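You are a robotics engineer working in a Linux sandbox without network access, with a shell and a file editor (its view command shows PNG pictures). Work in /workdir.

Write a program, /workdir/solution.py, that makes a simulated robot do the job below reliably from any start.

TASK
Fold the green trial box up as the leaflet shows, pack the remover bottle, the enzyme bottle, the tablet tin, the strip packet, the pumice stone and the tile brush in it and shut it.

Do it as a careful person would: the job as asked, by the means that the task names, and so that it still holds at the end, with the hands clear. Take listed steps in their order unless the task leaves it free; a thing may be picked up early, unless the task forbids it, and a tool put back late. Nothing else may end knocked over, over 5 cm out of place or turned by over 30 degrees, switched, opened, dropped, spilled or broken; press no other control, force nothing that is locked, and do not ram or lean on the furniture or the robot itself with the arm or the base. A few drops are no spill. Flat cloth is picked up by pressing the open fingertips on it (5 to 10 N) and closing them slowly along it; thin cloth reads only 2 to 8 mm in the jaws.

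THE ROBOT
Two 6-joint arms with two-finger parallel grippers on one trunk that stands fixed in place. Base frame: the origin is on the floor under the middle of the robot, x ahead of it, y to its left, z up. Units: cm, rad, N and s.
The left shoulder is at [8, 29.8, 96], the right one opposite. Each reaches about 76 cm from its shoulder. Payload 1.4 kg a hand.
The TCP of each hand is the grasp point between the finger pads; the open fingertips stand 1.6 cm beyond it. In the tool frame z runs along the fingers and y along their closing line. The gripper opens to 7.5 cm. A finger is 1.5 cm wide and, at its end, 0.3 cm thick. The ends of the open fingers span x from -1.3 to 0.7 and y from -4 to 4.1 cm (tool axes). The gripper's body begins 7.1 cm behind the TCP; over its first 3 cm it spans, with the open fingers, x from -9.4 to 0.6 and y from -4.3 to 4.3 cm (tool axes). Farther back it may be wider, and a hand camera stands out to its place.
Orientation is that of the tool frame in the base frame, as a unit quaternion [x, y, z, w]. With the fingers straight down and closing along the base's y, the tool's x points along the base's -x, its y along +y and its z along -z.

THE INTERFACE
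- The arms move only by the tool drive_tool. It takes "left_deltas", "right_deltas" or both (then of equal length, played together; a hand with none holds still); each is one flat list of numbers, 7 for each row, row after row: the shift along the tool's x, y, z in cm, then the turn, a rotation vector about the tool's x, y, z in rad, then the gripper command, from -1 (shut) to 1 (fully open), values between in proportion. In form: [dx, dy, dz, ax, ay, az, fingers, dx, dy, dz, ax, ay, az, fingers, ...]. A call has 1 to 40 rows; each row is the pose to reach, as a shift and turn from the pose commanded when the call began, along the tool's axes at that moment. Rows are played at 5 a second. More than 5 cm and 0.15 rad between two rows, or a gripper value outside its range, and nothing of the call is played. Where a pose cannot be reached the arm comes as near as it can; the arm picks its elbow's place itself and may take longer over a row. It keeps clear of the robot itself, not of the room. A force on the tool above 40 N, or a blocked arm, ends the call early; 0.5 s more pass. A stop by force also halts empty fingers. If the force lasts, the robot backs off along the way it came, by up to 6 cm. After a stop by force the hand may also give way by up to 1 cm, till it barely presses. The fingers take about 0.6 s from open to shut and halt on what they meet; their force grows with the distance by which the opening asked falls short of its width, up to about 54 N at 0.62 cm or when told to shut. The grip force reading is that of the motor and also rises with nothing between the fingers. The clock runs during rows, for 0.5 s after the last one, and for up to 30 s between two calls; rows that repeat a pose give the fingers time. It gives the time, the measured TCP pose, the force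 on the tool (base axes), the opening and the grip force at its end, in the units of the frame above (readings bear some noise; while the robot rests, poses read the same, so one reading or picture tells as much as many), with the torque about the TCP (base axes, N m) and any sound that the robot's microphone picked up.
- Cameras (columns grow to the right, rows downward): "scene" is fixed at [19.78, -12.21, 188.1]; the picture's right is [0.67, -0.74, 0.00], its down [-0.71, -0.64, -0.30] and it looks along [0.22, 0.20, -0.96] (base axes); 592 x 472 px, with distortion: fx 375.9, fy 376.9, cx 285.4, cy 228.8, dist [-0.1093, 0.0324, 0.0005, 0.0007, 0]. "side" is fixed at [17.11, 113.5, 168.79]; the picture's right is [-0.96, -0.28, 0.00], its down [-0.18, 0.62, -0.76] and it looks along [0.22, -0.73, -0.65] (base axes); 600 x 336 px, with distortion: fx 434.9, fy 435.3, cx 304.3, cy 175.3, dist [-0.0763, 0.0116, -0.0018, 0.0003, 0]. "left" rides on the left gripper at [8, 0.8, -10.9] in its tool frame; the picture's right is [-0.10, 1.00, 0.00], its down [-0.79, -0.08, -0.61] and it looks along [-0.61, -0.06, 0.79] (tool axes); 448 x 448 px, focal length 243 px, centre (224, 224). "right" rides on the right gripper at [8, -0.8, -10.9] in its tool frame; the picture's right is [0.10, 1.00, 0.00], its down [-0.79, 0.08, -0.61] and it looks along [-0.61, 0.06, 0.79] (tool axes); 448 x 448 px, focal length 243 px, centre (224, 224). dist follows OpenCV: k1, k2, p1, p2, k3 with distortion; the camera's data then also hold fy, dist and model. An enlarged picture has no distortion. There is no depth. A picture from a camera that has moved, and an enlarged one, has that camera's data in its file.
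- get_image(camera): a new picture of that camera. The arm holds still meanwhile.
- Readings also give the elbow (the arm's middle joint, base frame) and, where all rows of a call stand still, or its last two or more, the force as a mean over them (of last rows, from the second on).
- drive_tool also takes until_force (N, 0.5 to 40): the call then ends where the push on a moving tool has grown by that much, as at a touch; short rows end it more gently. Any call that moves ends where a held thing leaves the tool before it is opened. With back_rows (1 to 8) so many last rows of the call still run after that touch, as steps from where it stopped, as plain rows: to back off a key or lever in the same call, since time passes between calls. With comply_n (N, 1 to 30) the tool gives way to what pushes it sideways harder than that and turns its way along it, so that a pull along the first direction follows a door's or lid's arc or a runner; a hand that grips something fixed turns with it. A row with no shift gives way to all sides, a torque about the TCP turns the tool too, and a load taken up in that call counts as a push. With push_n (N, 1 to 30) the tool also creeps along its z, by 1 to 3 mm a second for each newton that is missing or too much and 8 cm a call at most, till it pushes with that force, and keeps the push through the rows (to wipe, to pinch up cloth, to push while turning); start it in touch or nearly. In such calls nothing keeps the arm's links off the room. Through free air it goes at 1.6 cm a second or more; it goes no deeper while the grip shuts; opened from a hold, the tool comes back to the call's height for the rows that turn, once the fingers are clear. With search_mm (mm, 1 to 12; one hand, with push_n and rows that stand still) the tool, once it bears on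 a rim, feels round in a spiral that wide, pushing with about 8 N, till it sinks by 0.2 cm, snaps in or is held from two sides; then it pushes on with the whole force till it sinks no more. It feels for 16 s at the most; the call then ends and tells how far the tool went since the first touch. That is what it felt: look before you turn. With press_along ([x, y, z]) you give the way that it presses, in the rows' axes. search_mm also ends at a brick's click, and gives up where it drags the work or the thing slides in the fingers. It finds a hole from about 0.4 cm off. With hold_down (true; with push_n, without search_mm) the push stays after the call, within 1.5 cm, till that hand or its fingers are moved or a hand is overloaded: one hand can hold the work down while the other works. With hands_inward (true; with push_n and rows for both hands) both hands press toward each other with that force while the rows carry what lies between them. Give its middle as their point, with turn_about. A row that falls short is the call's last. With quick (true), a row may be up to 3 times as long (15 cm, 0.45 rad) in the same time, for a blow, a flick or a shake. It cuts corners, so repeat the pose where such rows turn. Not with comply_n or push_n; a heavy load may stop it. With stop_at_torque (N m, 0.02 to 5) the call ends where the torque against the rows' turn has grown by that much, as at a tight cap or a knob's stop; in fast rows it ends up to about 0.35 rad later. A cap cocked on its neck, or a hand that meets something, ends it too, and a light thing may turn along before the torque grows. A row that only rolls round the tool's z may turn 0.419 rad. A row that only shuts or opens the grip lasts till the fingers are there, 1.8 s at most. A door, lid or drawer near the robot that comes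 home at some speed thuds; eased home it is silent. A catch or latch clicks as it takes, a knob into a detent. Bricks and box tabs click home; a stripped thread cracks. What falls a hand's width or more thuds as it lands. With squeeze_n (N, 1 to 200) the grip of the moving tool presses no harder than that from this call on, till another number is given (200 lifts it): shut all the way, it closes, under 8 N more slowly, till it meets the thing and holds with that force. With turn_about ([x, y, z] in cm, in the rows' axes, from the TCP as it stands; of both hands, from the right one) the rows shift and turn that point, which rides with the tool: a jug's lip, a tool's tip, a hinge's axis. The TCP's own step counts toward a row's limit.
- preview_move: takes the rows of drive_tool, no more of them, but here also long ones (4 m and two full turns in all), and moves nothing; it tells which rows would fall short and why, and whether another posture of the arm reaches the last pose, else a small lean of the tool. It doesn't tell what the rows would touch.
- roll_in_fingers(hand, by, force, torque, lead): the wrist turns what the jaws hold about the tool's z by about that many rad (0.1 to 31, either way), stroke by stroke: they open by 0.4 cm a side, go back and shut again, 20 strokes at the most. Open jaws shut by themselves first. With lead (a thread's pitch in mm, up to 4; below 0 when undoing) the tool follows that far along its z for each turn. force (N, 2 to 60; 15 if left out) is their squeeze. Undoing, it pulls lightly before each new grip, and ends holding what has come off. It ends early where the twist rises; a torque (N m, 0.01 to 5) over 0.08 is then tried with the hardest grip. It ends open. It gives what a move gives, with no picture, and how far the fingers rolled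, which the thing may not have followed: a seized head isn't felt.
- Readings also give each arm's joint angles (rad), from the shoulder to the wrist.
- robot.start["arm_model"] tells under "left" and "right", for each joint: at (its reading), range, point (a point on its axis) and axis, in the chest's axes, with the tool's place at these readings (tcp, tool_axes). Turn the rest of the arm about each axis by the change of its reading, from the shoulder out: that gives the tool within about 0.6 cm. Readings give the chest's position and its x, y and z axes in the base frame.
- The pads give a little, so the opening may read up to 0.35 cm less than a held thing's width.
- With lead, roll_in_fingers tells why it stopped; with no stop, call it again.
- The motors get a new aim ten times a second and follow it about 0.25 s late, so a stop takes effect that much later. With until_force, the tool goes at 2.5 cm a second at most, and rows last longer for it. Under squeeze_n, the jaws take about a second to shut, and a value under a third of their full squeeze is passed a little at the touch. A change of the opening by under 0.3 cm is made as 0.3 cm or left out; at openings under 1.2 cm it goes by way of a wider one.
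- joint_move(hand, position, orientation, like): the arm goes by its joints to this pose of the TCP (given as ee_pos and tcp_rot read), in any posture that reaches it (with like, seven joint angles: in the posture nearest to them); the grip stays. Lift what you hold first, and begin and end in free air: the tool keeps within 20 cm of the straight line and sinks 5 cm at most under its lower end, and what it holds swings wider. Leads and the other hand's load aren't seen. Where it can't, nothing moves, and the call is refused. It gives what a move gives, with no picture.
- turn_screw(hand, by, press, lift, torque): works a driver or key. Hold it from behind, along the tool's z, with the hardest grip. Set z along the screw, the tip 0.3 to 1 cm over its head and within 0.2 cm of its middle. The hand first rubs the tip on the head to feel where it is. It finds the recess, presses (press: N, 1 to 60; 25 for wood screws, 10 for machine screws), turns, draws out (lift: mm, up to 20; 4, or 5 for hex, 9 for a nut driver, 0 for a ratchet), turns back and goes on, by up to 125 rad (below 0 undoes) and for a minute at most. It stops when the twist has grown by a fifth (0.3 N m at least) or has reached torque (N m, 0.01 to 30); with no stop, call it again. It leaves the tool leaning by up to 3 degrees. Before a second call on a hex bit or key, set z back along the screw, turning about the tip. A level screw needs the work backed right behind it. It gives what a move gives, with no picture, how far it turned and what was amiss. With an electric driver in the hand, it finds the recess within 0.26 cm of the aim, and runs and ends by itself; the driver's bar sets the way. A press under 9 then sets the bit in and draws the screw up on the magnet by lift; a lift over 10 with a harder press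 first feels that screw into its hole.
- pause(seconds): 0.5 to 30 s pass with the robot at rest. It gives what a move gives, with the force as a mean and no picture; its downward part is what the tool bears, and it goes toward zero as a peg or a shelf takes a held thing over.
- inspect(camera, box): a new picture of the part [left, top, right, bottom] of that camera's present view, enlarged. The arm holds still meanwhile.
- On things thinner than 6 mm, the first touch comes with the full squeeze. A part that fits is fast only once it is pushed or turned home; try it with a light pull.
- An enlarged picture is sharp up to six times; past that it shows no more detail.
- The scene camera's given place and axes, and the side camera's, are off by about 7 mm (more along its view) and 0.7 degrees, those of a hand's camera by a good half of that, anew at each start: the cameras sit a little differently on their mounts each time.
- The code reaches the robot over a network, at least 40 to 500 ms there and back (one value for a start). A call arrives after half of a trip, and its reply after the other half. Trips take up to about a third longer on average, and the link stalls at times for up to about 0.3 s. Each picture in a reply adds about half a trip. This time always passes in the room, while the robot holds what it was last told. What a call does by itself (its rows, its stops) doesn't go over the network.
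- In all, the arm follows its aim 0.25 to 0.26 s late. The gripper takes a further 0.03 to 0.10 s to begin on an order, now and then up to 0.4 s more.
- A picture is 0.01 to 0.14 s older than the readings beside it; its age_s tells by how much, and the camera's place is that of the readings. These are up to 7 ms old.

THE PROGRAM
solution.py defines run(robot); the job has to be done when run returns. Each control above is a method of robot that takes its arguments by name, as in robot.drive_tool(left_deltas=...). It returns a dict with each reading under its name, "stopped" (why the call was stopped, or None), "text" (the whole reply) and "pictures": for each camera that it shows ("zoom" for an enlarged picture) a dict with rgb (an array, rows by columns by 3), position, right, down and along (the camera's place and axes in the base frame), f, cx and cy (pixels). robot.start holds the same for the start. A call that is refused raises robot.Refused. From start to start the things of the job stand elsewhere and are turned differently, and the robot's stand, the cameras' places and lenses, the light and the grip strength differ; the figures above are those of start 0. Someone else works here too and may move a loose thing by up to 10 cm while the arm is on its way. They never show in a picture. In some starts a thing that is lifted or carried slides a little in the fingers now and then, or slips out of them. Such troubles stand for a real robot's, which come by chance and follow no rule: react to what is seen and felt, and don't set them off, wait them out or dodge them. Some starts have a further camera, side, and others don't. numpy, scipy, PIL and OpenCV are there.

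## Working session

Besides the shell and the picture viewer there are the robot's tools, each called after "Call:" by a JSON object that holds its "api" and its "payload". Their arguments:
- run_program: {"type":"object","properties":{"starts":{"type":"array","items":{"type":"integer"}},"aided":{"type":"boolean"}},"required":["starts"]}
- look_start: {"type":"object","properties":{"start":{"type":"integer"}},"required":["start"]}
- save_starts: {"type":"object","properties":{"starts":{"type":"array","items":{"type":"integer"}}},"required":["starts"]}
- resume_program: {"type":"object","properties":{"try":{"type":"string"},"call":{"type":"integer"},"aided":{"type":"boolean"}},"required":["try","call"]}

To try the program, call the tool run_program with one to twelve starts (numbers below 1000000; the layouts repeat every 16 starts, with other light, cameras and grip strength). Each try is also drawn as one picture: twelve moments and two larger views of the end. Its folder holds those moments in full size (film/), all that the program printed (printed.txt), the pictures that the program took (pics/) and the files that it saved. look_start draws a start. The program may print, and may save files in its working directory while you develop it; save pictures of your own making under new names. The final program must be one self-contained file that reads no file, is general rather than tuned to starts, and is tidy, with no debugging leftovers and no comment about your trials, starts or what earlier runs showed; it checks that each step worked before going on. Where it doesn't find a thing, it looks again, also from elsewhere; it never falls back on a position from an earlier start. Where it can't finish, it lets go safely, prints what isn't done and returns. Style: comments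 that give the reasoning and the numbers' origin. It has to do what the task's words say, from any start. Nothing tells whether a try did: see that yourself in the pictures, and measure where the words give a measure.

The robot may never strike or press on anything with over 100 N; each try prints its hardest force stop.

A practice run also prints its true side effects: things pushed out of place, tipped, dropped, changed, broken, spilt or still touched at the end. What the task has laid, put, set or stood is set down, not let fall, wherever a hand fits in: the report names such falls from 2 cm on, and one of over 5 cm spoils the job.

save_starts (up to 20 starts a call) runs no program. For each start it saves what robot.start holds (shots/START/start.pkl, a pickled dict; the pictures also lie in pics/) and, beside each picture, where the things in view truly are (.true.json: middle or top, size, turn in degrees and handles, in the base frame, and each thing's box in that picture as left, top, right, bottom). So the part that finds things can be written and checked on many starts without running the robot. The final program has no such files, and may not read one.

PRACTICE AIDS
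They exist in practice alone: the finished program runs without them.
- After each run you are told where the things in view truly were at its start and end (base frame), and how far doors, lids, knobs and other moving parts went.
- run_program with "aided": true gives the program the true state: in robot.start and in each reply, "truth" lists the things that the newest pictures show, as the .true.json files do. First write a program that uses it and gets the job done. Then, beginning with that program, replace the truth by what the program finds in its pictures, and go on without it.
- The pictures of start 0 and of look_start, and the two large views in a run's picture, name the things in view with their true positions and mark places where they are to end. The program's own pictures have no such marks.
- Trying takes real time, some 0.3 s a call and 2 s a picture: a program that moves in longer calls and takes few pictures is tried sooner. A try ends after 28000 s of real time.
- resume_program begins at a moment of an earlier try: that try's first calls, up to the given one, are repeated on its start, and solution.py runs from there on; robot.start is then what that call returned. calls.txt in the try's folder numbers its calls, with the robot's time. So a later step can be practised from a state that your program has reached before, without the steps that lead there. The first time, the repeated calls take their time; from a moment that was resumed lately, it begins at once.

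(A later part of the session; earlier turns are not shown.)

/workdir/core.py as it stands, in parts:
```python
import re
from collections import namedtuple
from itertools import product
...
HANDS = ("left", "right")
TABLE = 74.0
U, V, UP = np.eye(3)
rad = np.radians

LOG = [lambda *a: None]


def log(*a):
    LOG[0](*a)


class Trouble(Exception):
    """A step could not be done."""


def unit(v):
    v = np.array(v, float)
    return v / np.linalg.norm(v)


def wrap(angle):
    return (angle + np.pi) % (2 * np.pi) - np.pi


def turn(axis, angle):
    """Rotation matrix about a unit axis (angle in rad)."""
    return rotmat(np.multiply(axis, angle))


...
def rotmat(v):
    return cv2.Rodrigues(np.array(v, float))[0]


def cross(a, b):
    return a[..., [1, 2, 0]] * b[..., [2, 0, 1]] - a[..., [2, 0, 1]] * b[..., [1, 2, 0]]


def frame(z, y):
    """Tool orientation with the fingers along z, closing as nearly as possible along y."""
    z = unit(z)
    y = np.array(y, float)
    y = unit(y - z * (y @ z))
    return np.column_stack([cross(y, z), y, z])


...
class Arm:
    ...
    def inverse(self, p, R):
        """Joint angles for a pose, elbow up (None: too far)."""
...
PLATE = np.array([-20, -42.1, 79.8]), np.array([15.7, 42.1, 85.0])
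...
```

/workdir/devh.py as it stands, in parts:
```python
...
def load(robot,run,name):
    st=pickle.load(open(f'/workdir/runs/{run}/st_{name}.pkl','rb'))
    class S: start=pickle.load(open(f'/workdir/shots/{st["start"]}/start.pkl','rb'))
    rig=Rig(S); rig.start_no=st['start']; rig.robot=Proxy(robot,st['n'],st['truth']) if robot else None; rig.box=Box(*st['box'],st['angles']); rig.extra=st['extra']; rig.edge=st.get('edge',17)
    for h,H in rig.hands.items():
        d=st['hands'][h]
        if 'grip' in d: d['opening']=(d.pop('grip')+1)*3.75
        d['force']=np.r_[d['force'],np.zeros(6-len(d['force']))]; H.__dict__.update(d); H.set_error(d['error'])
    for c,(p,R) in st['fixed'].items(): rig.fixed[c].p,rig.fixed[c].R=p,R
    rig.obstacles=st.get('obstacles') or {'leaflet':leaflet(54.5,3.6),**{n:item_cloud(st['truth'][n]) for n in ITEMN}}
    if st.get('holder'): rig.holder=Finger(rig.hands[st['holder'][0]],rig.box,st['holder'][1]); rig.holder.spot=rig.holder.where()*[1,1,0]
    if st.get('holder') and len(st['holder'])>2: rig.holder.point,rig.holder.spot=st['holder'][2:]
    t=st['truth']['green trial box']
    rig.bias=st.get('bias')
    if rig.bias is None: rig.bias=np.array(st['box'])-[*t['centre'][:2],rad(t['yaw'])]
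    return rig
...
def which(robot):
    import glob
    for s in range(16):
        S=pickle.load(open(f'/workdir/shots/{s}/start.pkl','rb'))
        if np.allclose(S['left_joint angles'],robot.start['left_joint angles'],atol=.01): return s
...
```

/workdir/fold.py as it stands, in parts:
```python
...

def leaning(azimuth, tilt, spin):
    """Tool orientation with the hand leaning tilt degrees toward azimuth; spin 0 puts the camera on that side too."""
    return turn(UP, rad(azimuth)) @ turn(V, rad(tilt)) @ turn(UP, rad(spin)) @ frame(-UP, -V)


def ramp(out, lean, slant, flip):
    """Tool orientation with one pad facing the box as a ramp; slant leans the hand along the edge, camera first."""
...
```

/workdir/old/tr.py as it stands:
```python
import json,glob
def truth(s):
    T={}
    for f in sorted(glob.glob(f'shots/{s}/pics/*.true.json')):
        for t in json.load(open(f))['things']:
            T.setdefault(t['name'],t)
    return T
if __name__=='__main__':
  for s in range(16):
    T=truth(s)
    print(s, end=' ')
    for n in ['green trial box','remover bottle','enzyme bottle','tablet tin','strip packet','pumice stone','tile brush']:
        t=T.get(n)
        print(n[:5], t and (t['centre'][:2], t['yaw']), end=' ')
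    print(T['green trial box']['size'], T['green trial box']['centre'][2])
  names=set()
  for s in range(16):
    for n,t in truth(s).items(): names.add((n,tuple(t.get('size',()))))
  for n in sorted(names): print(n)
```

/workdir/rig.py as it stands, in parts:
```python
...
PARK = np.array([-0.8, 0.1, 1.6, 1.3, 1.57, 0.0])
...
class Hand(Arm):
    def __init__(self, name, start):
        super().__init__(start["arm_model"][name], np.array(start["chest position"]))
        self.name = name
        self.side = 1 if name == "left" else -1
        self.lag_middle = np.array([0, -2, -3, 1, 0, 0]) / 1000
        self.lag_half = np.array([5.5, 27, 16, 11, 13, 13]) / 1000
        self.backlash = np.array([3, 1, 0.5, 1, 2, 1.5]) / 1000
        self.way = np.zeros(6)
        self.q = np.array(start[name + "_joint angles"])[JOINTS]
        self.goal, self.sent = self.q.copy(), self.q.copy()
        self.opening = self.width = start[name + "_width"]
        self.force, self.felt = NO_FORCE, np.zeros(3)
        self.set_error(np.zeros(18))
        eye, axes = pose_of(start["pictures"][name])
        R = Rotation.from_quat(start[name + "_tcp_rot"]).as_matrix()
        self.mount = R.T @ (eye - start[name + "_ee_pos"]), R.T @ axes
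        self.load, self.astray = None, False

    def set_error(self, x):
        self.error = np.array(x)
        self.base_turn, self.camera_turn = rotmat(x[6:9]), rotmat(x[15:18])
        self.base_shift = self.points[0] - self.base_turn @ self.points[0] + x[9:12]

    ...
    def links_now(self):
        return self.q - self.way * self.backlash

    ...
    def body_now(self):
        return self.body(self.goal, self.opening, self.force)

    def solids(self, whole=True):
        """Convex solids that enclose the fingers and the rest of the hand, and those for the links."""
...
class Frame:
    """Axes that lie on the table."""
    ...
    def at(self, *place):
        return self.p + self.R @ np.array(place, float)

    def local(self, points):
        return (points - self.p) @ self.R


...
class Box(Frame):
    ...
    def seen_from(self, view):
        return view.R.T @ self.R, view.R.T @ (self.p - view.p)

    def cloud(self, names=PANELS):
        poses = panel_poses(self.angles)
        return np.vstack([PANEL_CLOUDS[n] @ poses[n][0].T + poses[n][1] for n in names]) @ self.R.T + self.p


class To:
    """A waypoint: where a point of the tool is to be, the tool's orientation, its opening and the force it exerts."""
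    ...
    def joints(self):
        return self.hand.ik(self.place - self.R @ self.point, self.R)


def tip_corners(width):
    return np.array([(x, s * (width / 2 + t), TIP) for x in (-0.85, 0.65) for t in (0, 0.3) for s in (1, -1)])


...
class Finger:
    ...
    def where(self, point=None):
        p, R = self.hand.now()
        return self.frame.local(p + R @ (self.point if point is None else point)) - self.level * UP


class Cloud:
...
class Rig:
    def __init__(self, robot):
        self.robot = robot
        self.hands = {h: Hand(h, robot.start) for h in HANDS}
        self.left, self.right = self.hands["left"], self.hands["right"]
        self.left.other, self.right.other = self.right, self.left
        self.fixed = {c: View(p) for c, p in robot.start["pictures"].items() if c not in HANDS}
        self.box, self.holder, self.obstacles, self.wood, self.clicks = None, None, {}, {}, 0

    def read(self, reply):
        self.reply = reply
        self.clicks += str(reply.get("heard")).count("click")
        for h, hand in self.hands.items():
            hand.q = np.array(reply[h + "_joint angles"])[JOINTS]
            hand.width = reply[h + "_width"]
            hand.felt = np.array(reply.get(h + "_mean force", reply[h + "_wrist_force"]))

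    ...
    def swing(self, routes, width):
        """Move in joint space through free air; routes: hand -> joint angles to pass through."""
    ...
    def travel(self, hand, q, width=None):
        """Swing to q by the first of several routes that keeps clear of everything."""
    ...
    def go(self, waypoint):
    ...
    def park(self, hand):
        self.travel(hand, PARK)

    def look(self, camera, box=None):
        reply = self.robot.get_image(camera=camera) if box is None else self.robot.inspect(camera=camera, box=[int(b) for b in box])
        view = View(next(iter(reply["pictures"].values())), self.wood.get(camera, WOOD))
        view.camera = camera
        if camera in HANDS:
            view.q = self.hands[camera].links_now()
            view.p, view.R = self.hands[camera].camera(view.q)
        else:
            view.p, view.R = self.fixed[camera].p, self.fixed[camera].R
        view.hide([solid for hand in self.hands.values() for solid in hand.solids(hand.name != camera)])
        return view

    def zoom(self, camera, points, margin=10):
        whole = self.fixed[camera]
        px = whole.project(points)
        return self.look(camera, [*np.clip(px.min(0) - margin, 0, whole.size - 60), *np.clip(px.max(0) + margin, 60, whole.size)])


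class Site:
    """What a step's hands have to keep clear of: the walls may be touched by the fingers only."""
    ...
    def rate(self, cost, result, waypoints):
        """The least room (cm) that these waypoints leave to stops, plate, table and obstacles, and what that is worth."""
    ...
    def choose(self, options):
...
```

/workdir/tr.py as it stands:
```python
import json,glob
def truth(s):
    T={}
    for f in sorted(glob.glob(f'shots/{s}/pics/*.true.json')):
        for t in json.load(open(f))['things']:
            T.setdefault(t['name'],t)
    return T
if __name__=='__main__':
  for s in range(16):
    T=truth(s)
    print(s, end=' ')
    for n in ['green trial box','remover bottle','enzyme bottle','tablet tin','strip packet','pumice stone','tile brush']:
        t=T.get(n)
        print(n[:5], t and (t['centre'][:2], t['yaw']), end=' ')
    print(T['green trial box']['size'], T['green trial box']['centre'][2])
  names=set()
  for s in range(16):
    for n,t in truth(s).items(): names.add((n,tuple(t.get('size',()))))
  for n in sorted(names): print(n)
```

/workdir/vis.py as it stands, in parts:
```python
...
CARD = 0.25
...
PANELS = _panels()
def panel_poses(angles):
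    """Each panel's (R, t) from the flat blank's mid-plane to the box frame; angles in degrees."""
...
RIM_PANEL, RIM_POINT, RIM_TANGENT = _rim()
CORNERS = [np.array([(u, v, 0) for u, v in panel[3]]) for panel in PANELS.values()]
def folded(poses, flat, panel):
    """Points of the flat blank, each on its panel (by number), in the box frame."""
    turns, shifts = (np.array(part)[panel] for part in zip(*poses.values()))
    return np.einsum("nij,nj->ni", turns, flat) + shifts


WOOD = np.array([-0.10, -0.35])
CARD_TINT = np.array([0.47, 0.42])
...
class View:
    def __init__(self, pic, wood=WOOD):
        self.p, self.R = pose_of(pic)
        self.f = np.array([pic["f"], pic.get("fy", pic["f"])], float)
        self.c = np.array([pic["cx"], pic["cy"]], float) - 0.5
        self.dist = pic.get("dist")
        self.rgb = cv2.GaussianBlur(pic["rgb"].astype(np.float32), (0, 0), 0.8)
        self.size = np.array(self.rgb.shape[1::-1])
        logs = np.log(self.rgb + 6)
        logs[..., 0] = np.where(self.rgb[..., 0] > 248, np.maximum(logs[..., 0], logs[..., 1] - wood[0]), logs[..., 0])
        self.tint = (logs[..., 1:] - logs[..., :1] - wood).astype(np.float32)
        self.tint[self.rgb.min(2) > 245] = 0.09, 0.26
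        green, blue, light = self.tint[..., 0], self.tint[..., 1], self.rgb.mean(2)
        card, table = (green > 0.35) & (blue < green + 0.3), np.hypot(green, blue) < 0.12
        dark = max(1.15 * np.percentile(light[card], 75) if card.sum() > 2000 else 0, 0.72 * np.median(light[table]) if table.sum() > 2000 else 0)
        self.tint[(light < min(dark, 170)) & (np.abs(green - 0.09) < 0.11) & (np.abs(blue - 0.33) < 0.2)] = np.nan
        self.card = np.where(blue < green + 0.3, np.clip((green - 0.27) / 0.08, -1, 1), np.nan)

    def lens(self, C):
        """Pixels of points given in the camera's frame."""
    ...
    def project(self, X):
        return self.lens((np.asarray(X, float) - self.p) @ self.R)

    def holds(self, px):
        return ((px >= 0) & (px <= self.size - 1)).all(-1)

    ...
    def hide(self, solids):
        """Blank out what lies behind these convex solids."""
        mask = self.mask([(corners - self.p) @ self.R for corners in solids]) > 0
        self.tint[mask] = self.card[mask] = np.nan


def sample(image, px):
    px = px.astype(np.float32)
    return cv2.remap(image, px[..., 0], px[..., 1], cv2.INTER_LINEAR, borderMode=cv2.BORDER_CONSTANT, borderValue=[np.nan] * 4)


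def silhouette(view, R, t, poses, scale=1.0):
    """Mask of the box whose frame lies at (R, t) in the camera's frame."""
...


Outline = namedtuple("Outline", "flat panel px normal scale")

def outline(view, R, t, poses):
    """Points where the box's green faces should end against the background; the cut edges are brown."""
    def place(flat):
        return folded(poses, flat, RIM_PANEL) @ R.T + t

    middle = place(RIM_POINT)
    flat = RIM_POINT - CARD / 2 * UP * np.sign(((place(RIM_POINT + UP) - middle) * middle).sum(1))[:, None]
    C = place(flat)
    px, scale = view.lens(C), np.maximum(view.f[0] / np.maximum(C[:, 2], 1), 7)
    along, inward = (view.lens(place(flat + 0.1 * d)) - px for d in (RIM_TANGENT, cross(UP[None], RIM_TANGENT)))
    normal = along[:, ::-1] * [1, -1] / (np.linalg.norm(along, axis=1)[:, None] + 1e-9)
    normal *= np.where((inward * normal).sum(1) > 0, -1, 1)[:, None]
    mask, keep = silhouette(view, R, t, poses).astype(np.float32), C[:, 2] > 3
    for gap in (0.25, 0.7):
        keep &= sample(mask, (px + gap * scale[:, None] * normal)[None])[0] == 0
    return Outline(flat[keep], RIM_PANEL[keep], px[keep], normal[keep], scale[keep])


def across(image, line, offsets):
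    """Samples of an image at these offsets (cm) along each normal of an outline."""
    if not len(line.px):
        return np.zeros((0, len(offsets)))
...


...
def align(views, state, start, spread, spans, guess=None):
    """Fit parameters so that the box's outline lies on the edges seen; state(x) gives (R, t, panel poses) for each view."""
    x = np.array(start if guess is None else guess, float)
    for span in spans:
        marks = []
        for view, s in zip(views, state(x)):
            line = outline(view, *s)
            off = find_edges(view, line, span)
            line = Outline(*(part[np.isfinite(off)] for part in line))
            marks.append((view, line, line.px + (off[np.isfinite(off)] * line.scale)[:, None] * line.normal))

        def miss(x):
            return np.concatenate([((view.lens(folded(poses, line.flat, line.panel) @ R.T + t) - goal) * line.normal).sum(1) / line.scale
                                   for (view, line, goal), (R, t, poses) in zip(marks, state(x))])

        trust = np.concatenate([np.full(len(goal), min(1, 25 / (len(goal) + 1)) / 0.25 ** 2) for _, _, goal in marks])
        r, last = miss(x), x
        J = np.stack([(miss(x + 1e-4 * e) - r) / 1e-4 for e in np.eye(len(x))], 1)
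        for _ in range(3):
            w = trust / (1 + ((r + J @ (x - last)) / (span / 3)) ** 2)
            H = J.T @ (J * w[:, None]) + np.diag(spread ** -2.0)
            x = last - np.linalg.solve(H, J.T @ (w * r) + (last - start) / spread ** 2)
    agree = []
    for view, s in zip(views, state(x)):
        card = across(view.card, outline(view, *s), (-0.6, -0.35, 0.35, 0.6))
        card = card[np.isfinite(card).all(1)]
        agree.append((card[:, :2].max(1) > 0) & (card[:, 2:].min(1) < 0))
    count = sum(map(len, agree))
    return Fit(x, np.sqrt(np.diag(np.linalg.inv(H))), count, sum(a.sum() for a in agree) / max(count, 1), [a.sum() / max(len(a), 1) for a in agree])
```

```bash
cd /workdir && python3 - <<'E'
import re
s=open('vis.py').read()
s=s.replace('''def outline(view, R, t, poses):
    """Points where the box's green faces should end against the background; the cut edges are brown."""
    def place(flat):
        return folded(poses, flat, RIM_PANEL) @ R.T + t

    middle = place(RIM_POINT)
    flat = RIM_POINT - CARD / 2 * UP * np.sign(((place(RIM_POINT + UP) - middle) * middle).sum(1))[:, None]
    C = place(flat)
    px, scale = view.lens(C), np.maximum(view.f[0] / np.maximum(C[:, 2], 1), 7)
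    along, inward = (view.lens(place(flat + 0.1 * d)) - px for d in (RIM_TANGENT, cross(UP[None], RIM_TANGENT)))
    normal = along[:, ::-1] * [1, -1] / (np.linalg.norm(along, axis=1)[:, None] + 1e-9)
    normal *= np.where((inward * normal).sum(1) > 0, -1, 1)[:, None]
    mask, keep = silhouette(view, R, t, poses).astype(np.float32), C[:, 2] > 3
    for gap in (0.25, 0.7):
        keep &= sample(mask, (px + gap * scale[:, None] * normal)[None])[0] == 0
    return Outline(flat[keep], RIM_PANEL[keep], px[keep], normal[keep], scale[keep])
''','''def part_of(line, keep):
    return Outline(*(part[keep] for part in line))


def rim(view, R, t, poses):
    """The rims of the panels' faces that are turned to the camera, with their outward normals in the picture."""
    def place(flat):
        return folded(poses, flat, RIM_PANEL) @ R.T + t

    middle = place(RIM_POINT)
    flat = RIM_POINT - CARD / 2 * UP * np.sign(((place(RIM_POINT + UP) - middle) * middle).sum(1))[:, None]
    C = place(flat)
    px, scale = view.lens(C), np.maximum(view.f[0] / np.maximum(C[:, 2], 1), 7)
    along, inward = (view.lens(place(flat + 0.1 * d)) - px for d in (RIM_TANGENT, cross(UP[None], RIM_TANGENT)))
    normal = along[:, ::-1] * [1, -1] / (np.linalg.norm(along, axis=1)[:, None] + 1e-9)
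    normal *= np.where((inward * normal).sum(1) > 0, -1, 1)[:, None]
    return part_of(Outline(flat, RIM_PANEL, px, normal, scale), (C[:, 2] > 3) & view.holds(px))


def outline(view, R, t, poses):
    """The parts of the rims where the green faces should end against the background."""
    line = rim(view, R, t, poses)
    return part_of(line, (across(silhouette(view, R, t, poses).astype(np.float32), line, (0.25, 0.7)) == 0).all(1))
''')
s=s.replace("line = Outline(*(part[np.isfinite(off)] for part in line))","line = part_of(line, np.isfinite(off))")
s+='''

def cast(solids, eye, half, cell):
    """Plan of what these convex solids hide of the plane z = 0 from an eye."""
    mask = np.zeros((2 * half + 1, 2 * half + 1), np.uint8)
    for points in solids:
        cells = (eye + (points - eye) * eye[2] / (eye[2] - points[:, 2:]))[:, 1::-1] / cell + half
        cv2.fillConvexPoly(mask, cv2.convexHull(np.round(cells * 8).astype(np.int32)), 1, shift=3)
    return mask


def search(view, own, mark, solids, origin, axes, reach, yaws, cell, border, allowed=None):
    """Best (score, shift, yaw) for solids that stand on a plane: they should show their own colours, and a border round them not.

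    own and mark are maps of the picture (nan: hidden); the mean of mark over the solids has to reach 1.
    """
    half = int((1.2 * max(np.linalg.norm(points, axis=1).max() for points in solids) + border) / cell) + 1
    steps = np.arange(-half - int(reach / cell), half + int(reach / cell) + 1) * cell
    shifts = np.dstack(np.meshgrid(steps, steps, [0], indexing="ij"))
    plan = sample(np.dstack([own, mark, own * 0 + 1]).astype(np.float32), view.project(origin + shifts @ axes.T))
    plan, shifts = np.nan_to_num(plan), shifts[half:-half, half:-half]
    allowed = 1 if allowed is None else allowed(origin + shifts @ axes.T)
    disc, best = cv2.getStructuringElement(cv2.MORPH_ELLIPSE, (2 * round(border / cell) + 1,) * 2), (0, np.zeros(3), 0)
    for yaw in yaws:
        body = cast([points @ turn(UP, yaw).T for points in solids], (view.p - origin) @ axes, half, cell)
        inner, outer = (cv2.filter2D(plan, -1, part / np.float32(part.sum()))[half:-half, half:-half] for part in (body, cv2.dilate(body, disc) - body))
        seen, seen_round = np.maximum(inner[..., 2], 0.6), np.maximum(outer[..., 2], 0.5)
        score = (inner[..., 0] / seen - 1 + (outer[..., 2] - outer[..., 0]) / seen_round) * np.minimum(inner[..., 1] / seen, 1) * allowed
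        if score.max() > best[0]:
            best = score.max(), shifts[score > score.max() - 0.004].mean(0) if reach < 3 else shifts.reshape(-1, 3)[score.argmax()], yaw
    return best
'''
open('vis.py','w').write(s)

s=open('rig.py').read()
s=s.replace('''        view.hide([solid for hand in self.hands.values() for solid in hand.solids(hand.name != camera)])
''','''        view.hide([np.array(list(product(*zip(*PLATE)))), *(solid for hand in self.hands.values() for solid in hand.solids(hand.name != camera))])
''')
s=s.replace('''    def cloud(self, names=PANELS):''','''    def plates(self):
        """The panels' corners in the box frame."""
        return [corners @ R.T + t for corners, (R, t) in zip(CORNERS, panel_poses(self.angles).values())]

    def cloud(self, names=PANELS):''')
s=s.replace('''def tip_corners(width):''','''def leaning(azimuth, tilt, spin):
    """Tool orientation with the hand leaning tilt degrees toward azimuth; spin 0 puts the camera on that side too."""
    return turn(UP, rad(azimuth)) @ turn(V, rad(tilt)) @ turn(UP, rad(spin)) @ frame(-UP, -V)


def tip_corners(width):''')
open('rig.py','w').write(s)
s=open('fold.py').read()
s=re.sub(r'def leaning.*?\n\n\n','',s,1,re.S)
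open('fold.py','w').write(s)
E
cat > calib.py <<'E'
from rig import *

ERROR_PRIOR = np.r_[[0.04] * 6, 0.008, 0.02, 0.008, 1.5, 0.8, 0.8, [0.4] * 3, [0.006] * 3]
MOUNT_PRIOR = np.r_[[0.6] * 3, [0.009] * 3]
EYE, SIGHT = np.array([8, 0, -10.9]), unit([-0.27, 0, 0.96])
PLAN = np.dstack(np.meshgrid(np.arange(0, 90, 0.5), np.arange(-60, 60, 0.5), [TABLE], indexing="ij"))


def locate(box, views, reach, turns):
    """Move the box to where its shape fits the green in one of these views best; returns how well (1 at best)."""
    score, shift, yaw = max((search(view, (view.card + 1) / 2, view.card * 0 + 1, box.plates(), box.p, box.R, reach, np.radians(turns), 0.5, 2) for view in views),
                            key=lambda found: found[0])
    box.place(*box.at(*shift)[:2], wrap(box.yaw + yaw))
    return score


def refine(box, views, free, spans):
    """Fit the box's place and the free fold angles; the other folds may have crept by a few degrees."""
    names = [name for name in PANELS if name in free or box.angles.get(name)]

    def state(x):
        p, R, poses = np.r_[x[:2], TABLE], turn(UP, x[2]), panel_poses(dict(zip(names, np.degrees(x[3:]))))
        return [(view.R.T @ R, view.R.T @ (p - view.p), poses) for view in views]
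    fit = align(views, state, np.r_[box.p[:2], box.yaw, [rad(box.angles.get(name, 0)) for name in names]],
                np.r_[1, 1, 0.05, [rad(6 if name in free else 2.5) for name in names]], spans)
    box.place(*fit.x[:3])
    box.angles.update({name: angle for name, angle in zip(names, np.degrees(fit.x[3:])) if name in free})
    return fit


def scan(box, views, name):
    """Try a fold at all its angles. Each is scored by the green (cm2) that the box then covers and by the brown cut edge (cm) under the panel's rim."""
    angles, number, expected = np.arange(-30.0 if "ear" in name else 0.0, 126, 3), list(PANELS).index(name), box.angles.get(name, 0)
    scores = -np.abs(angles - expected) / 60
    for view in views:
        card = cv2.resize(np.nan_to_num(view.card), None, fx=0.5, fy=0.5, interpolation=cv2.INTER_AREA)
        area = (2 * np.linalg.norm(box.cloud([name]).mean(0) - view.p) / view.f[0]) ** 2
        for k, angle in enumerate(angles):
            state = *box.seen_from(view), panel_poses({**box.angles, name: angle})
            line = rim(view, *state)
            green = across(view.tint[..., 0], part_of(line, line.panel == number), np.arange(-0.6, 0.9, 0.1))
            ridge = np.nan_to_num(np.minimum(green[:, :-8], green[:, 8:]) - green[:, 4:-4]).max(1, initial=0)
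            scores[k] += area * (card * silhouette(view, *state, 0.5)).sum() + np.clip(ridge / 0.2 - 0.3, 0, 1).sum()
    box.angles[name] = angles[scores.argmax()]
    return scores.max() - scores[np.abs(angles - box.angles[name]) > 20].max()


def sees_box(hand, box):
    eye, axes = hand.camera(hand.links_now())
    C = (box.cloud() - eye) @ axes
    return np.mean((np.abs(C[:, 0]) < 0.9 * C[:, 2]) & (np.abs(C[:, 1] + 0.35 * C[:, 2]) < 0.55 * C[:, 2])) > 0.12


def free_hands(rig):
    return [hand for hand in rig.hands.values() if not (rig.holder and rig.holder.hand is hand)]


def vantage(rig, hands, place, way, distance):
    """Bring a hand's camera to where it sees this place from that distance, looking as nearly as possible along way."""
    def options():
        for hand, azimuth, tilt, spin in product(hands, range(0, 360, 45), (5, 20, 35, 50), range(-135, 181, 45)):
            R = leaning(azimuth, tilt, spin)
            pose = To(hand, place, R, EYE + distance * SIGHT, hand.opening, np.zeros(3), 1)
            yield 4 * np.linalg.norm(R @ SIGHT - unit(way)), pose, [pose]
    padded = [cloud + 1.5 * UP for cloud in (*rig.obstacles.values(), rig.box.cloud())]
    pose = Site(padded, other=rig.holder and rig.holder.hand.body_now()).choose(options()).result
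    if pose:
        rig.go(pose)
        return rig.look(pose.hand.name)


def observe(rig, *free):
    """Find where the box is now and how far these folds stand; look again from elsewhere while that stays unclear."""
    box, angles = rig.box, dict(rig.box.angles)
    place = *box.p[:2], box.yaw
    views = [rig.zoom("scene", box.cloud(), 20)] + [rig.look(hand.name) for hand in free_hands(rig) if sees_box(hand, box)]
    for attempt in range(4):
        if attempt == 1:
            views += [rig.zoom("side", box.cloud(), 20)] if "side" in rig.fixed else []
        elif attempt == 2:
            views += filter(None, [vantage(rig, free_hands(rig), box.cloud(free or PANELS).mean(0), -UP, 30)])
        elif attempt == 3:
            for hand in free_hands(rig):
                rig.park(hand)
            views = [rig.zoom(camera, box.cloud(), 50) for camera in rig.fixed]
        box.place(*place)
        box.angles = dict(angles)
        if refine(box, views, (), (2, 1.2)).share < 0.55:
            box.place(*place)
            locate(box, [view for view in views if view.camera in rig.fixed], 12, range(-36, 37, 3))
            refine(box, views, (), (2, 1.2))
        sure = [scan(box, views, name) for name in free]
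        fit = refine(box, views, free, (1.2, 0.7, 0.5))
        log("  observe", attempt, [view.camera for view in views], fit.count, np.array(fit.shares), fit.spread[:2], np.array(sure), box.p[:2] - place[:2], round(np.degrees(box.yaw - place[2]), 1))
        if fit.share > 0.7 - 0.03 * attempt and fit.count > 50 and fit.spread[:2].max() < 0.2 and (attempt > 1 or min(sure, default=9) > 2):
            peek("observed", views, free)
            return
    peek("observed", views, free)
    raise Trouble("the box can't be made out")


def find_room(view, box):
    """The leaflet, as a cloud of points, and the table's near edge."""
    tint = sample(view.tint, view.project(PLAN))
    green, blue = tint[..., 0], tint[..., 1]
    wood, paper = (np.abs(green) < 0.07) & (np.abs(blue + 0.04) < 0.15), (blue > 0.15) & (green < 0.22)
    x, y = PLAN[..., 0], PLAN[..., 1]
    plan, feet = (1.0 * paper - wood).astype(np.float32), []
    for yaw in np.radians(range(-20, 21, 2)):
        u, v = np.moveaxis((PLAN[:41, :121] - PLAN[20, 60]) @ turn(UP, yaw), -1, 0)[:2]
        sheet = (u > 0) & (u < 4) & (np.abs(v) < 20)
        pattern = sheet / sheet.sum() - ((u > -3) & (u < 0) & (np.abs(v) < 26) | (u > 0) & (u < 3) & (np.abs(np.abs(v) - 25) < 2)) / 720
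        score = cv2.filter2D(plan, -1, pattern.astype(np.float32)) * (x > box.p[0] + 12) * (np.abs(y) < 30)
        feet.append((score.max(), x.flat[score.argmax()], y.flat[score.argmax()], yaw))
    score, *foot = max(feet)
    foot = Frame(*foot)
    width, length = (a.ravel() for a in np.meshgrid(np.arange(-22, 23.0), np.arange(0, 32.0)))
    leaflet = np.column_stack([length * np.sin(rad(32)), width, length * np.cos(rad(32))]) @ foot.R.T + foot.p
    share = np.cumsum((wood | (green > 0.35)).mean(1))
    rows = np.arange(16, 72)
    return score, leaflet, x[rows[np.argmax(share[rows + 6] - 2 * share[rows] + share[rows - 6])], 0]


def card_cast(views):
    """The table's colour in a camera, which has a cast of its own, from that of the card."""
    return WOOD + np.median(np.concatenate([view.tint[view.card > 0.9] for view in views]), 0) - CARD_TINT


def find_blank(rig):
    """Find the flat blank, and correct the fixed cameras' places so that they agree on it."""
    box = Box(42, 0, 0)
    if locate(box, [rig.look(camera) for camera in rig.fixed], 24, range(-180, 180, 3)) < 0.5:
        raise Trouble("the blank isn't to be seen")
    views, poses = [rig.zoom(camera, box.cloud(), 15) for camera in rig.fixed], panel_poses({})
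    for view in views:
        view.card[silhouette(view, *box.seen_from(view), poses) == 0] = np.nan
        if np.sum(view.card > 0.9) > 2000:
            rig.wood[view.camera] = card_cast([view])
    views = [rig.zoom(camera, box.cloud(), 15) for camera in rig.fixed]

    def cameras(x):
        return [(view.p + error[:3], view.R @ rotmat(error[3:])) for view, error in zip(views, x[3:].reshape(-1, 6))]

    def state(x):
        return [(R.T @ turn(UP, x[2]), R.T @ (np.r_[x[:2], TABLE] - p), poses) for p, R in cameras(x)]
    fit = align(views, state, np.r_[box.p[:2], box.yaw, np.zeros(6 * len(views))], np.r_[3, 3, 0.1, np.tile(MOUNT_PRIOR, len(views))], (4, 4, 2.5, 1.5, 0.8, 0.5))
    log("blank", fit.x[:2], np.degrees(fit.x[2]).round(1), fit.count, np.array(fit.shares))
    if fit.share < 0.6:
        raise Trouble("the blank's outline can't be made out")
    for view, (p, R) in zip(views, cameras(fit.x)):
        rig.fixed[view.camera].p, rig.fixed[view.camera].R = p, R
    rig.box = Box(*fit.x[:3])


def survey_poses(rig, hand, count):
    """Postures from which the hand's camera sees the blank, as unlike each other as can be."""
    box, rng, options = rig.box, np.random.default_rng(1), []
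    site = Site([*rig.obstacles.values(), box.cloud()], other=hand.other.body_now())
    for _ in range(3000):
        p = box.at(rng.uniform(-14, 14), rng.uniform(-15, 15) + 6 * hand.side, rng.uniform(9, 18))
        spin = rng.uniform(0, 2 * np.pi)
        R = frame([rng.uniform(-0.4, 0.7), rng.uniform(-0.7, 0.7), -1], [np.cos(spin), np.sin(spin), 0])
        eye, sight = p + R @ EYE, R @ SIGHT
        if sight[2] < -0.5 and np.linalg.norm(eye + sight * (TABLE - eye[2]) / sight[2] - box.at(0, 5, 0)) < 16:
            pose = To(hand, p, R, np.zeros(3), 7.5, np.zeros(3), 1)
            if site.rate(0, pose, [pose]).margin > 3 and pose.joints()[2] > 0.7:
                options.append(pose.joints())
        if len(options) == 50:
            break
    chosen = [min(options, key=lambda q: np.abs(q - [0.6, 0.4, 1.8, 0.8, 1.57, 0]).sum())]
    while len(chosen) < count:
        chosen.append(max(options, key=lambda q: min(np.linalg.norm((q - c) * [2, 2, 2, 1.5, 2, 0.7]) for c in chosen)))
    return chosen


def calibrate(hand, shots, box, spans):
    poses = panel_poses(box.angles)

    def state(x):
        hand.set_error(x)
        return [(R.T @ box.R, R.T @ (box.p - p), poses) for p, R in (hand.camera(view.q) for view in shots)]
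    fit = align(shots, state, np.zeros(18), ERROR_PRIOR, spans, hand.error)
    hand.set_error(fit.x)
    return fit


def survey(rig, hand):
    """Fit the arm's errors to pictures of the blank that its camera takes from a dozen postures."""
    for _ in range(3):
        hand.set_error(np.zeros(18))
        rig.wood.pop(hand.name, None)
        poses, shots, place = survey_poses(rig, hand, 12), [], rig.box.at(0, 20, 0)
        while poses:
            rig.travel(hand, poses.pop(int(np.argmin([np.abs(q - hand.goal).max() for q in poses]))), 7.5)
            shots.append(rig.look(hand.name))
            calibrate(hand, shots, rig.box, (4, 4, 3, 2, 1, 0.6) if len(shots) < 4 else (2.5, 1.2, 0.6))
        fit = calibrate(hand, shots, rig.box, (0.6, 0.4))
        rig.wood[hand.name] = card_cast(shots)
        log("CAL", hand.name, round(fit.share, 2), np.array(fit.shares), hand.error * np.r_[[1000] * 9, [1] * 6, [1000] * 3])
        rig.park(hand)
        observe(rig)
        if fit.share > 0.8 and np.linalg.norm(rig.box.at(0, 20, 0) - place) < 0.7:
            return
    raise Trouble(f"the {hand.name} arm's camera doesn't agree with the blank")


def get_bearings(rig):
    rig.swing({hand: [np.r_[hand.goal[0], PARK[1:]], PARK] for hand in rig.hands.values()}, 7.5)
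    find_blank(rig)
    rooms = [find_room(rig.look(camera), rig.box) for camera in rig.fixed]
    _, rig.obstacles["leaflet"], rig.edge = max(rooms, key=lambda room: room[0])
    log("room", [(round(room[0], 2), room[1][22, :2], room[2]) for room in rooms])
E
cat > things.py <<'E'
from calib import *

TINTS = dict(wood=(0, 0), shade=(-0.04, -0.22), cut=(-0.12, -0.45), card=CARD_TINT, pale=(0.09, 0.28), green=(0.85, 0.66),
             yellow=(-0.16, -1.2), orange=(-0.28, -0.8), red=(-0.85, -0.5), purple=(-0.42, 0.36), blue=(0.75, 1.3))


def brick(u0, u1, width, z0, z1):
    return np.array(list(product((u0, u1), (-width / 2, width / 2), (z0, z1))))


def block(size):
    return np.stack(np.meshgrid(*(np.linspace(-a / 2, a / 2, int(a) + 2) for a in size)), -1).reshape(-1, 3) + size[2] / 2 * UP


BOTTLE = [brick(-4.4, 2.6, 4.0, 0.1, 2.2), brick(2.6, 4.4, 1.7, 0.4, 1.9)]
TIN = [np.array([(2.55 * np.cos(a), 2.55 * np.sin(a), z) for a in np.radians(range(0, 360, 20)) for z in (0, 2.3)])]
Kind = namedtuple("Kind", "name size solids colours mark spot across")
KINDS = [Kind("remover bottle", (9.0, 4.2, 2.3), BOTTLE, "pale green card yellow orange", ("yellow orange", 0.03), (-5.9, -2.6), U),
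         Kind("enzyme bottle", (9.0, 4.2, 2.3), BOTTLE, "orange yellow red purple pale cut", ("orange yellow", 0.15), (-0.45, -2.6), U),
         Kind("tablet tin", (5.2, 5.2, 2.3), TIN, "pale green card", ("green card", 0.12), (5.5, -4.5), U),
         Kind("strip packet", (8.5, 3.4, 2.0), [brick(-4.2, 4.2, 3.3, 0, 2.0)], "purple red orange yellow pale", ("purple", 0.35), (-4.3, 5.0), V),
         Kind("pumice stone", (6.5, 3.4, 2.2), [brick(-3.15, 3.15, 3.2, 0.1, 2.1)], "pale", ("pale", 0.8), (5.6, 1.1), V),
         Kind("tile brush", (7.2, 2.8, 2.3), [brick(-3.5, 3.5, 2.7, 0.9, 2.3)], "blue green", ("blue", 0.5), (5.0, 5.4), V)]


def colour_map(view, colours):
    """1 where the nearest of the known tints is one of these, else 0; nan where the view is hidden."""
    if view.nearest is None:
        view.nearest = np.argmin([np.square(view.tint - np.float32(tint)).sum(2) for tint in TINTS.values()], 0)
    return np.isin(view.nearest, [list(TINTS).index(colour) for colour in colours]) + 0 * view.tint[..., 0]


def spot_item(view, kind, near, reach, most=180, allowed=None, on_card=False):
    """The best (score, frame) for this thing within reach (cm) and most (degrees) of a frame, which need not lie on the table."""
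    own = colour_map(view, [colour for colour in kind.colours.split() if not (on_card and colour in ("card", "cut"))])
    mark, middle = colour_map(view, kind.mark[0].split()) / kind.mark[1], kind.size[2] / 2 * UP
    found, turns = copy(near), 0 if kind.solids is TIN else 1
    for reach, yaws, cell in ((reach, np.arange(-most, most + 1, 10), 0.5), (1.2, np.arange(-10, 11, 2.5), 0.2), (0.4, np.arange(-3, 4, 1.0), 0.1)):
        score, shift, yaw = search(view, own, mark, [points - middle for points in kind.solids], found.at(*middle), found.R, reach,
                                   np.unique(turns * np.radians(yaws)), cell, 0.6 if on_card else 1.0, allowed)
        found.p, found.R, found.yaw = found.at(*shift), found.R @ turn(UP, yaw), found.yaw + yaw
    return score, found


def look_round(rig):
    """Views of the table, one after the other: its halves through the fixed cameras, then from the hands."""
    for camera, side in product(rig.fixed, (1, -1)):
        yield rig.zoom(camera, np.array(list(product((rig.edge, 78), (-5 * side, 65 * side), [TABLE]))), 0)
    for x, y in product((30, 55), (45, 22, -22, -45)):
        yield from filter(None, [vantage(rig, free_hands(rig), np.array([x, y, TABLE]), -UP, 36)])


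def find_items(rig, kinds):
    """Find these things anywhere on the table."""
    missing, leaflet = list(kinds), Cloud(rig.obstacles["leaflet"] * [1, 1, 0])

    def on_table(points):
        return (points[..., 0] > rig.edge) & (leaflet.tree.query(points * [1, 1, 0], distance_upper_bound=2)[0] > 1)

    for view in look_round(rig):
        view.hide([rig.obstacles["leaflet"], *(plate @ rig.box.R.T + rig.box.p for plate in rig.box.plates())])
        middle = view.p + view.R[:, 2] * (TABLE - view.p[2]) / view.R[2, 2] if view.camera in HANDS else np.array([48, 0])
        for kind in missing[:]:
            score, item = spot_item(view, kind, Frame(*middle[:2]), 35 if view.camera in HANDS else 68, allowed=on_table)
            others = [other.p for name, other in rig.items.items() if name != kind.name]
            log("  seen", view.camera, kind.name, round(score, 2), item.p[:2], round(np.degrees(item.yaw)))
            if score > 0.62 and all(np.linalg.norm(item.p - p) > 2.5 for p in others):
                note_item(rig, kind, item)
                missing.remove(kind)
        if not missing:
            return
    raise Trouble(f"the {missing[0].name} isn't to be found")


def note_item(rig, kind, item):
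    rig.items[kind.name], rig.obstacles[kind.name] = item, block(kind.size) @ item.R.T + item.p
E
sed -i 's/^from collections import namedtuple/from collections import namedtuple\nfrom copy import copy/; /least_squares/d' core.py
python3 - <<'E'
s=open('/workdir/core.py').read()
s=s.replace('''LOG = [lambda *a: None]
''','''LOG = [lambda *a: None, lambda *a: None]
''').replace('''class Trouble''','''def peek(*a):
    return LOG[1](*a)


class Trouble''')
open('/workdir/core.py','w').write(s)
s=open('/workdir/vis.py').read()
s=s.replace('''        self.card = np.where(blue''','''        self.nearest = None
        self.card = np.where(blue''')
open('/workdir/vis.py','w').write(s)
s=open('/workdir/rig.py').read()
s=s.replace("self.box, self.holder, self.obstacles, self.wood, self.clicks = None, None, {}, {}, 0","self.box, self.holder, self.edge, self.clicks = None, None, None, 0\n        self.obstacles, self.items, self.wood = {}, {}, {}")
open('/workdir/rig.py','w').write(s)
E
cat > /tmp/bear.py <<'E'
import sys,os; sys.path.insert(0,'/workdir'); os.chdir('/workdir')
import pickle,time,core
from things import *
from tr import truth
np.set_printoptions(precision=2,suppress=True,linewidth=220)
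L=[]; core.LOG[0]=lambda *a: L.append(a)
for s in map(int,sys.argv[1:]):
    S=pickle.load(open(f'shots/{s}/start.pkl','rb')); T=truth(s)
    class F:
        start=S
        def get_image(s,camera,**k): return {'pictures':{camera:S['pictures'][camera]}}
        inspect=get_image
    rig=Rig(F()); t0=time.time(); L.clear()
    import things; things.vantage=lambda *a: None
    try:
        find_blank(rig); t=T['green trial box']; bias=rig.box.p[:2]-t['centre'][:2]
        rooms=[find_room(rig.look(c),rig.box) for c in rig.fixed]; _,rig.obstacles['leaflet'],rig.edge=max(rooms,key=lambda r:r[0])
        print(s,'bias',bias,round(np.degrees(rig.box.yaw)-t['yaw'],1),L[0][3:],[(round(r[0],2),*r[1][22,:2],r[2]) for r in rooms].__repr__().replace('np.float64','').replace('np.float32',''),'%.0fs'%(time.time()-t0))
        find_items(rig,KINDS)
    except Trouble as e: print(s,e)
    out=[]
    for k in KINDS:
        t=T[k.name]; sc=[(round(float(l[3]),2),np.linalg.norm(l[4]-bias-t['centre'][:2])) for l in L if l[0]=='  seen' and l[2]==k.name][::2]
        it=rig.items.get(k.name)
        out.append(k.name[:4]+' '+','.join(f"{a}{'' if b<2 else 'X'}" for a,b in sc)+(' e%.1f/%.0f'%(np.linalg.norm(it.p[:2]-bias-t['centre'][:2]),(np.degrees(it.yaw)-t['yaw']+90)%180-90 if k.solids is not TIN else 0) if it else ''))
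    print('    ',' | '.join(out),'%.0fs'%(time.time()-t0))
E
python3 /tmp/bear.py 0 1 2
```

```text
0 bias [-1.05 -0.19] -0.6 (285, array([1.  , 0.99])) [((1.67), (67.5), (13.5), (23.0)), ((1.68), (67.5), (12.0), (23.0))] 10s
0 the enzyme bottle isn't to be found
     remo 0.82 e0.3/0 | enzy 0.13X,0.02X | tabl 0.64X,0.17X | stri 0.16X,0.71 e0.4/0 | pumi 0.91 e0.1/2 | tile 0.85 e1.0/1 25s
1 bias [0.76 0.56] -0.1 (324, array([1., 1.])) [((1.7), (68.0), (7.5), (20.0)), ((1.66), (68.0), (9.5), (20.5))] 9s
1 the enzyme bottle isn't to be found
     remo 0.83 e0.2/-0 | enzy 0.5,0.17 | tabl 0.91 e0.4/0 | stri 0.74 e0.3/-1 | pumi 0.95 e0.4/0 | tile 0.88 e0.0/0 21s
2 bias [0.35 0.34] -0.1 (223, array([1., 1.])) [((1.68), (63.0), (10.5), (15.0)), ((1.79), (63.0), (8.5), (15.0))] 8s
2 the remover bottle isn't to be found
     remo 0.25X,0.26X | enzy 0.22,0.44 | tabl 0.69X e19.9/0 | stri 0.55,0.74 e0.2/-2 | pumi 0.91 e0.1/0 | tile 0.87 e0.6/0 25s<stdin>:95: DeprecationWarning: 'count' is passed as positional argument
```

```bash
cd /workdir && sed -i 's/red=(-0.85, -0.5), /red=(-0.85, -0.5), rust=(-0.27, -0.15), /; s/"orange yellow red purple pale cut", ("orange yellow", 0.15)/"orange yellow red rust purple pale cut", ("orange yellow cut", 0.15)/; s/"purple red orange yellow pale"/"purple red rust orange yellow pale"/' things.py && cat > /tmp/it.py <<'E'
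import sys,os,json,glob; sys.path.insert(0,'/workdir'); os.chdir('/workdir')
import pickle,time,core
from things import *
from tr import truth
np.set_printoptions(precision=2,suppress=True,linewidth=220)
def pic(f):
    d=json.load(open(f[:-4]+'.json')); d['rgb']=cv2.imread(f)[:,:,::-1]; return d
st=pickle.load(open('runs/059_start10/st_flap.pkl','rb'))
class S: start=pickle.load(open('shots/10/start.pkl','rb'))
rig=Rig(S); T=truth(10); P='runs/059_start10/pics/'; ims=[]
for k,f in zip(KINDS*2,['321_right','329_right','338_right','348_left','356_left','365_left','325_right','334_right','342_right','352_left','361_left','369_left']):
    H=rig.hands[f[4:]]; H.set_error(st['hands'][H.name]['error']); v=View(pic(P+f+'.png'),WOOD+[0,-.05]); R=v.R@H.mount[1].T; H.q=H.inverse(v.p-R@H.mount[0],R); v.p,v.R=H.camera(H.q)
    held=len(ims)>=6; H.width=k.size[1]+(0 if held else 2.4); v.hide(H.solids(False)); t=T[k.name]; t0=time.time()
    if not held:
        near=Frame(*(t['centre'][:2]+st['bias'][:2]),rad(t['yaw'])); sc,it=spot_item(v,k,near,12)
        print(k.name,round(sc,2),near.local(it.p),round(np.degrees(wrap(it.yaw-near.yaw))),'%.1fs'%(time.time()-t0),[round(float(spot_item(v,o,near,12)[0]),2) for o in KINDS if o is not k])
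    else:
        p,R=H.now(); near=Frame(*p[:2],np.arctan2(R[1,0],R[0,0])); near.p[2]=74+8.25; sc,it=spot_item(v,k,near,3,on_card=True); print(k.name,round(sc,2),near.local(it.p),round(np.degrees(wrap(it.yaw-near.yaw))))
    own=colour_map(v,[c for c in k.colours.split() if not(held and c in('card','cut'))]); im=v.rgb[:,:,::-1].copy(); im[own==1]=im[own==1]*.6+[100,100,100]; im[np.isnan(own)]*=[1,.3,.3]; im=im.astype(np.uint8)
    for s in k.solids: cv2.polylines(im,[cv2.convexHull(np.round(v.project(s@it.R.T+it.p)).astype(np.int32))],True,(0,0,255))
    ims.append(im[20:320,90:350])
cv2.imwrite('v/a.png',np.vstack([np.hstack(ims[:6]),np.hstack(ims[6:])]))
E
python3 /tmp/it.py
```

```text
remover bottle 0.88 [-0.18  0.14  0.  ] 2 0.4s [0.31, 0.68, 0.0, 0.75, 0.0]
enzyme bottle 0.87 [-0.45  0.    0.  ] 0 0.4s [0.43, 0.0, 0.56, 0.14, 0.0]
tablet tin 0.91 [0.03 0.07 0.  ] 0 0.1s [0.0, 0.0, 0.0, 0.35, 0.0]
strip packet 0.9 [-0.25 -0.    0.  ] -180 0.4s [0.27, 0.39, 0.0, 0.93, 0.0]
pumice stone 0.93 [-0.  -0.1  0. ] -179 0.3s [0.0, 0.0, 0.0, 0.0, 0.0]
tile brush 0.91 [-0.56 -0.21  0.  ] -179 0.4s [0.0, 0.01, 0.44, 0.0, 0.0]
remover bottle 0.09 [1.6  0.54 0.  ] -14
enzyme bottle 0.67 [1.64 0.37 0.  ] -4
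tablet tin 0.76 [ 1.02 -0.13  0.  ] 0
strip packet 0.65 [0.02 0.65 0.  ] -13
pumice stone 0.39 [3.39 1.08 0.  ] -149
tile brush 0.79 [ 0.83 -0.28  0.  ] -177
```

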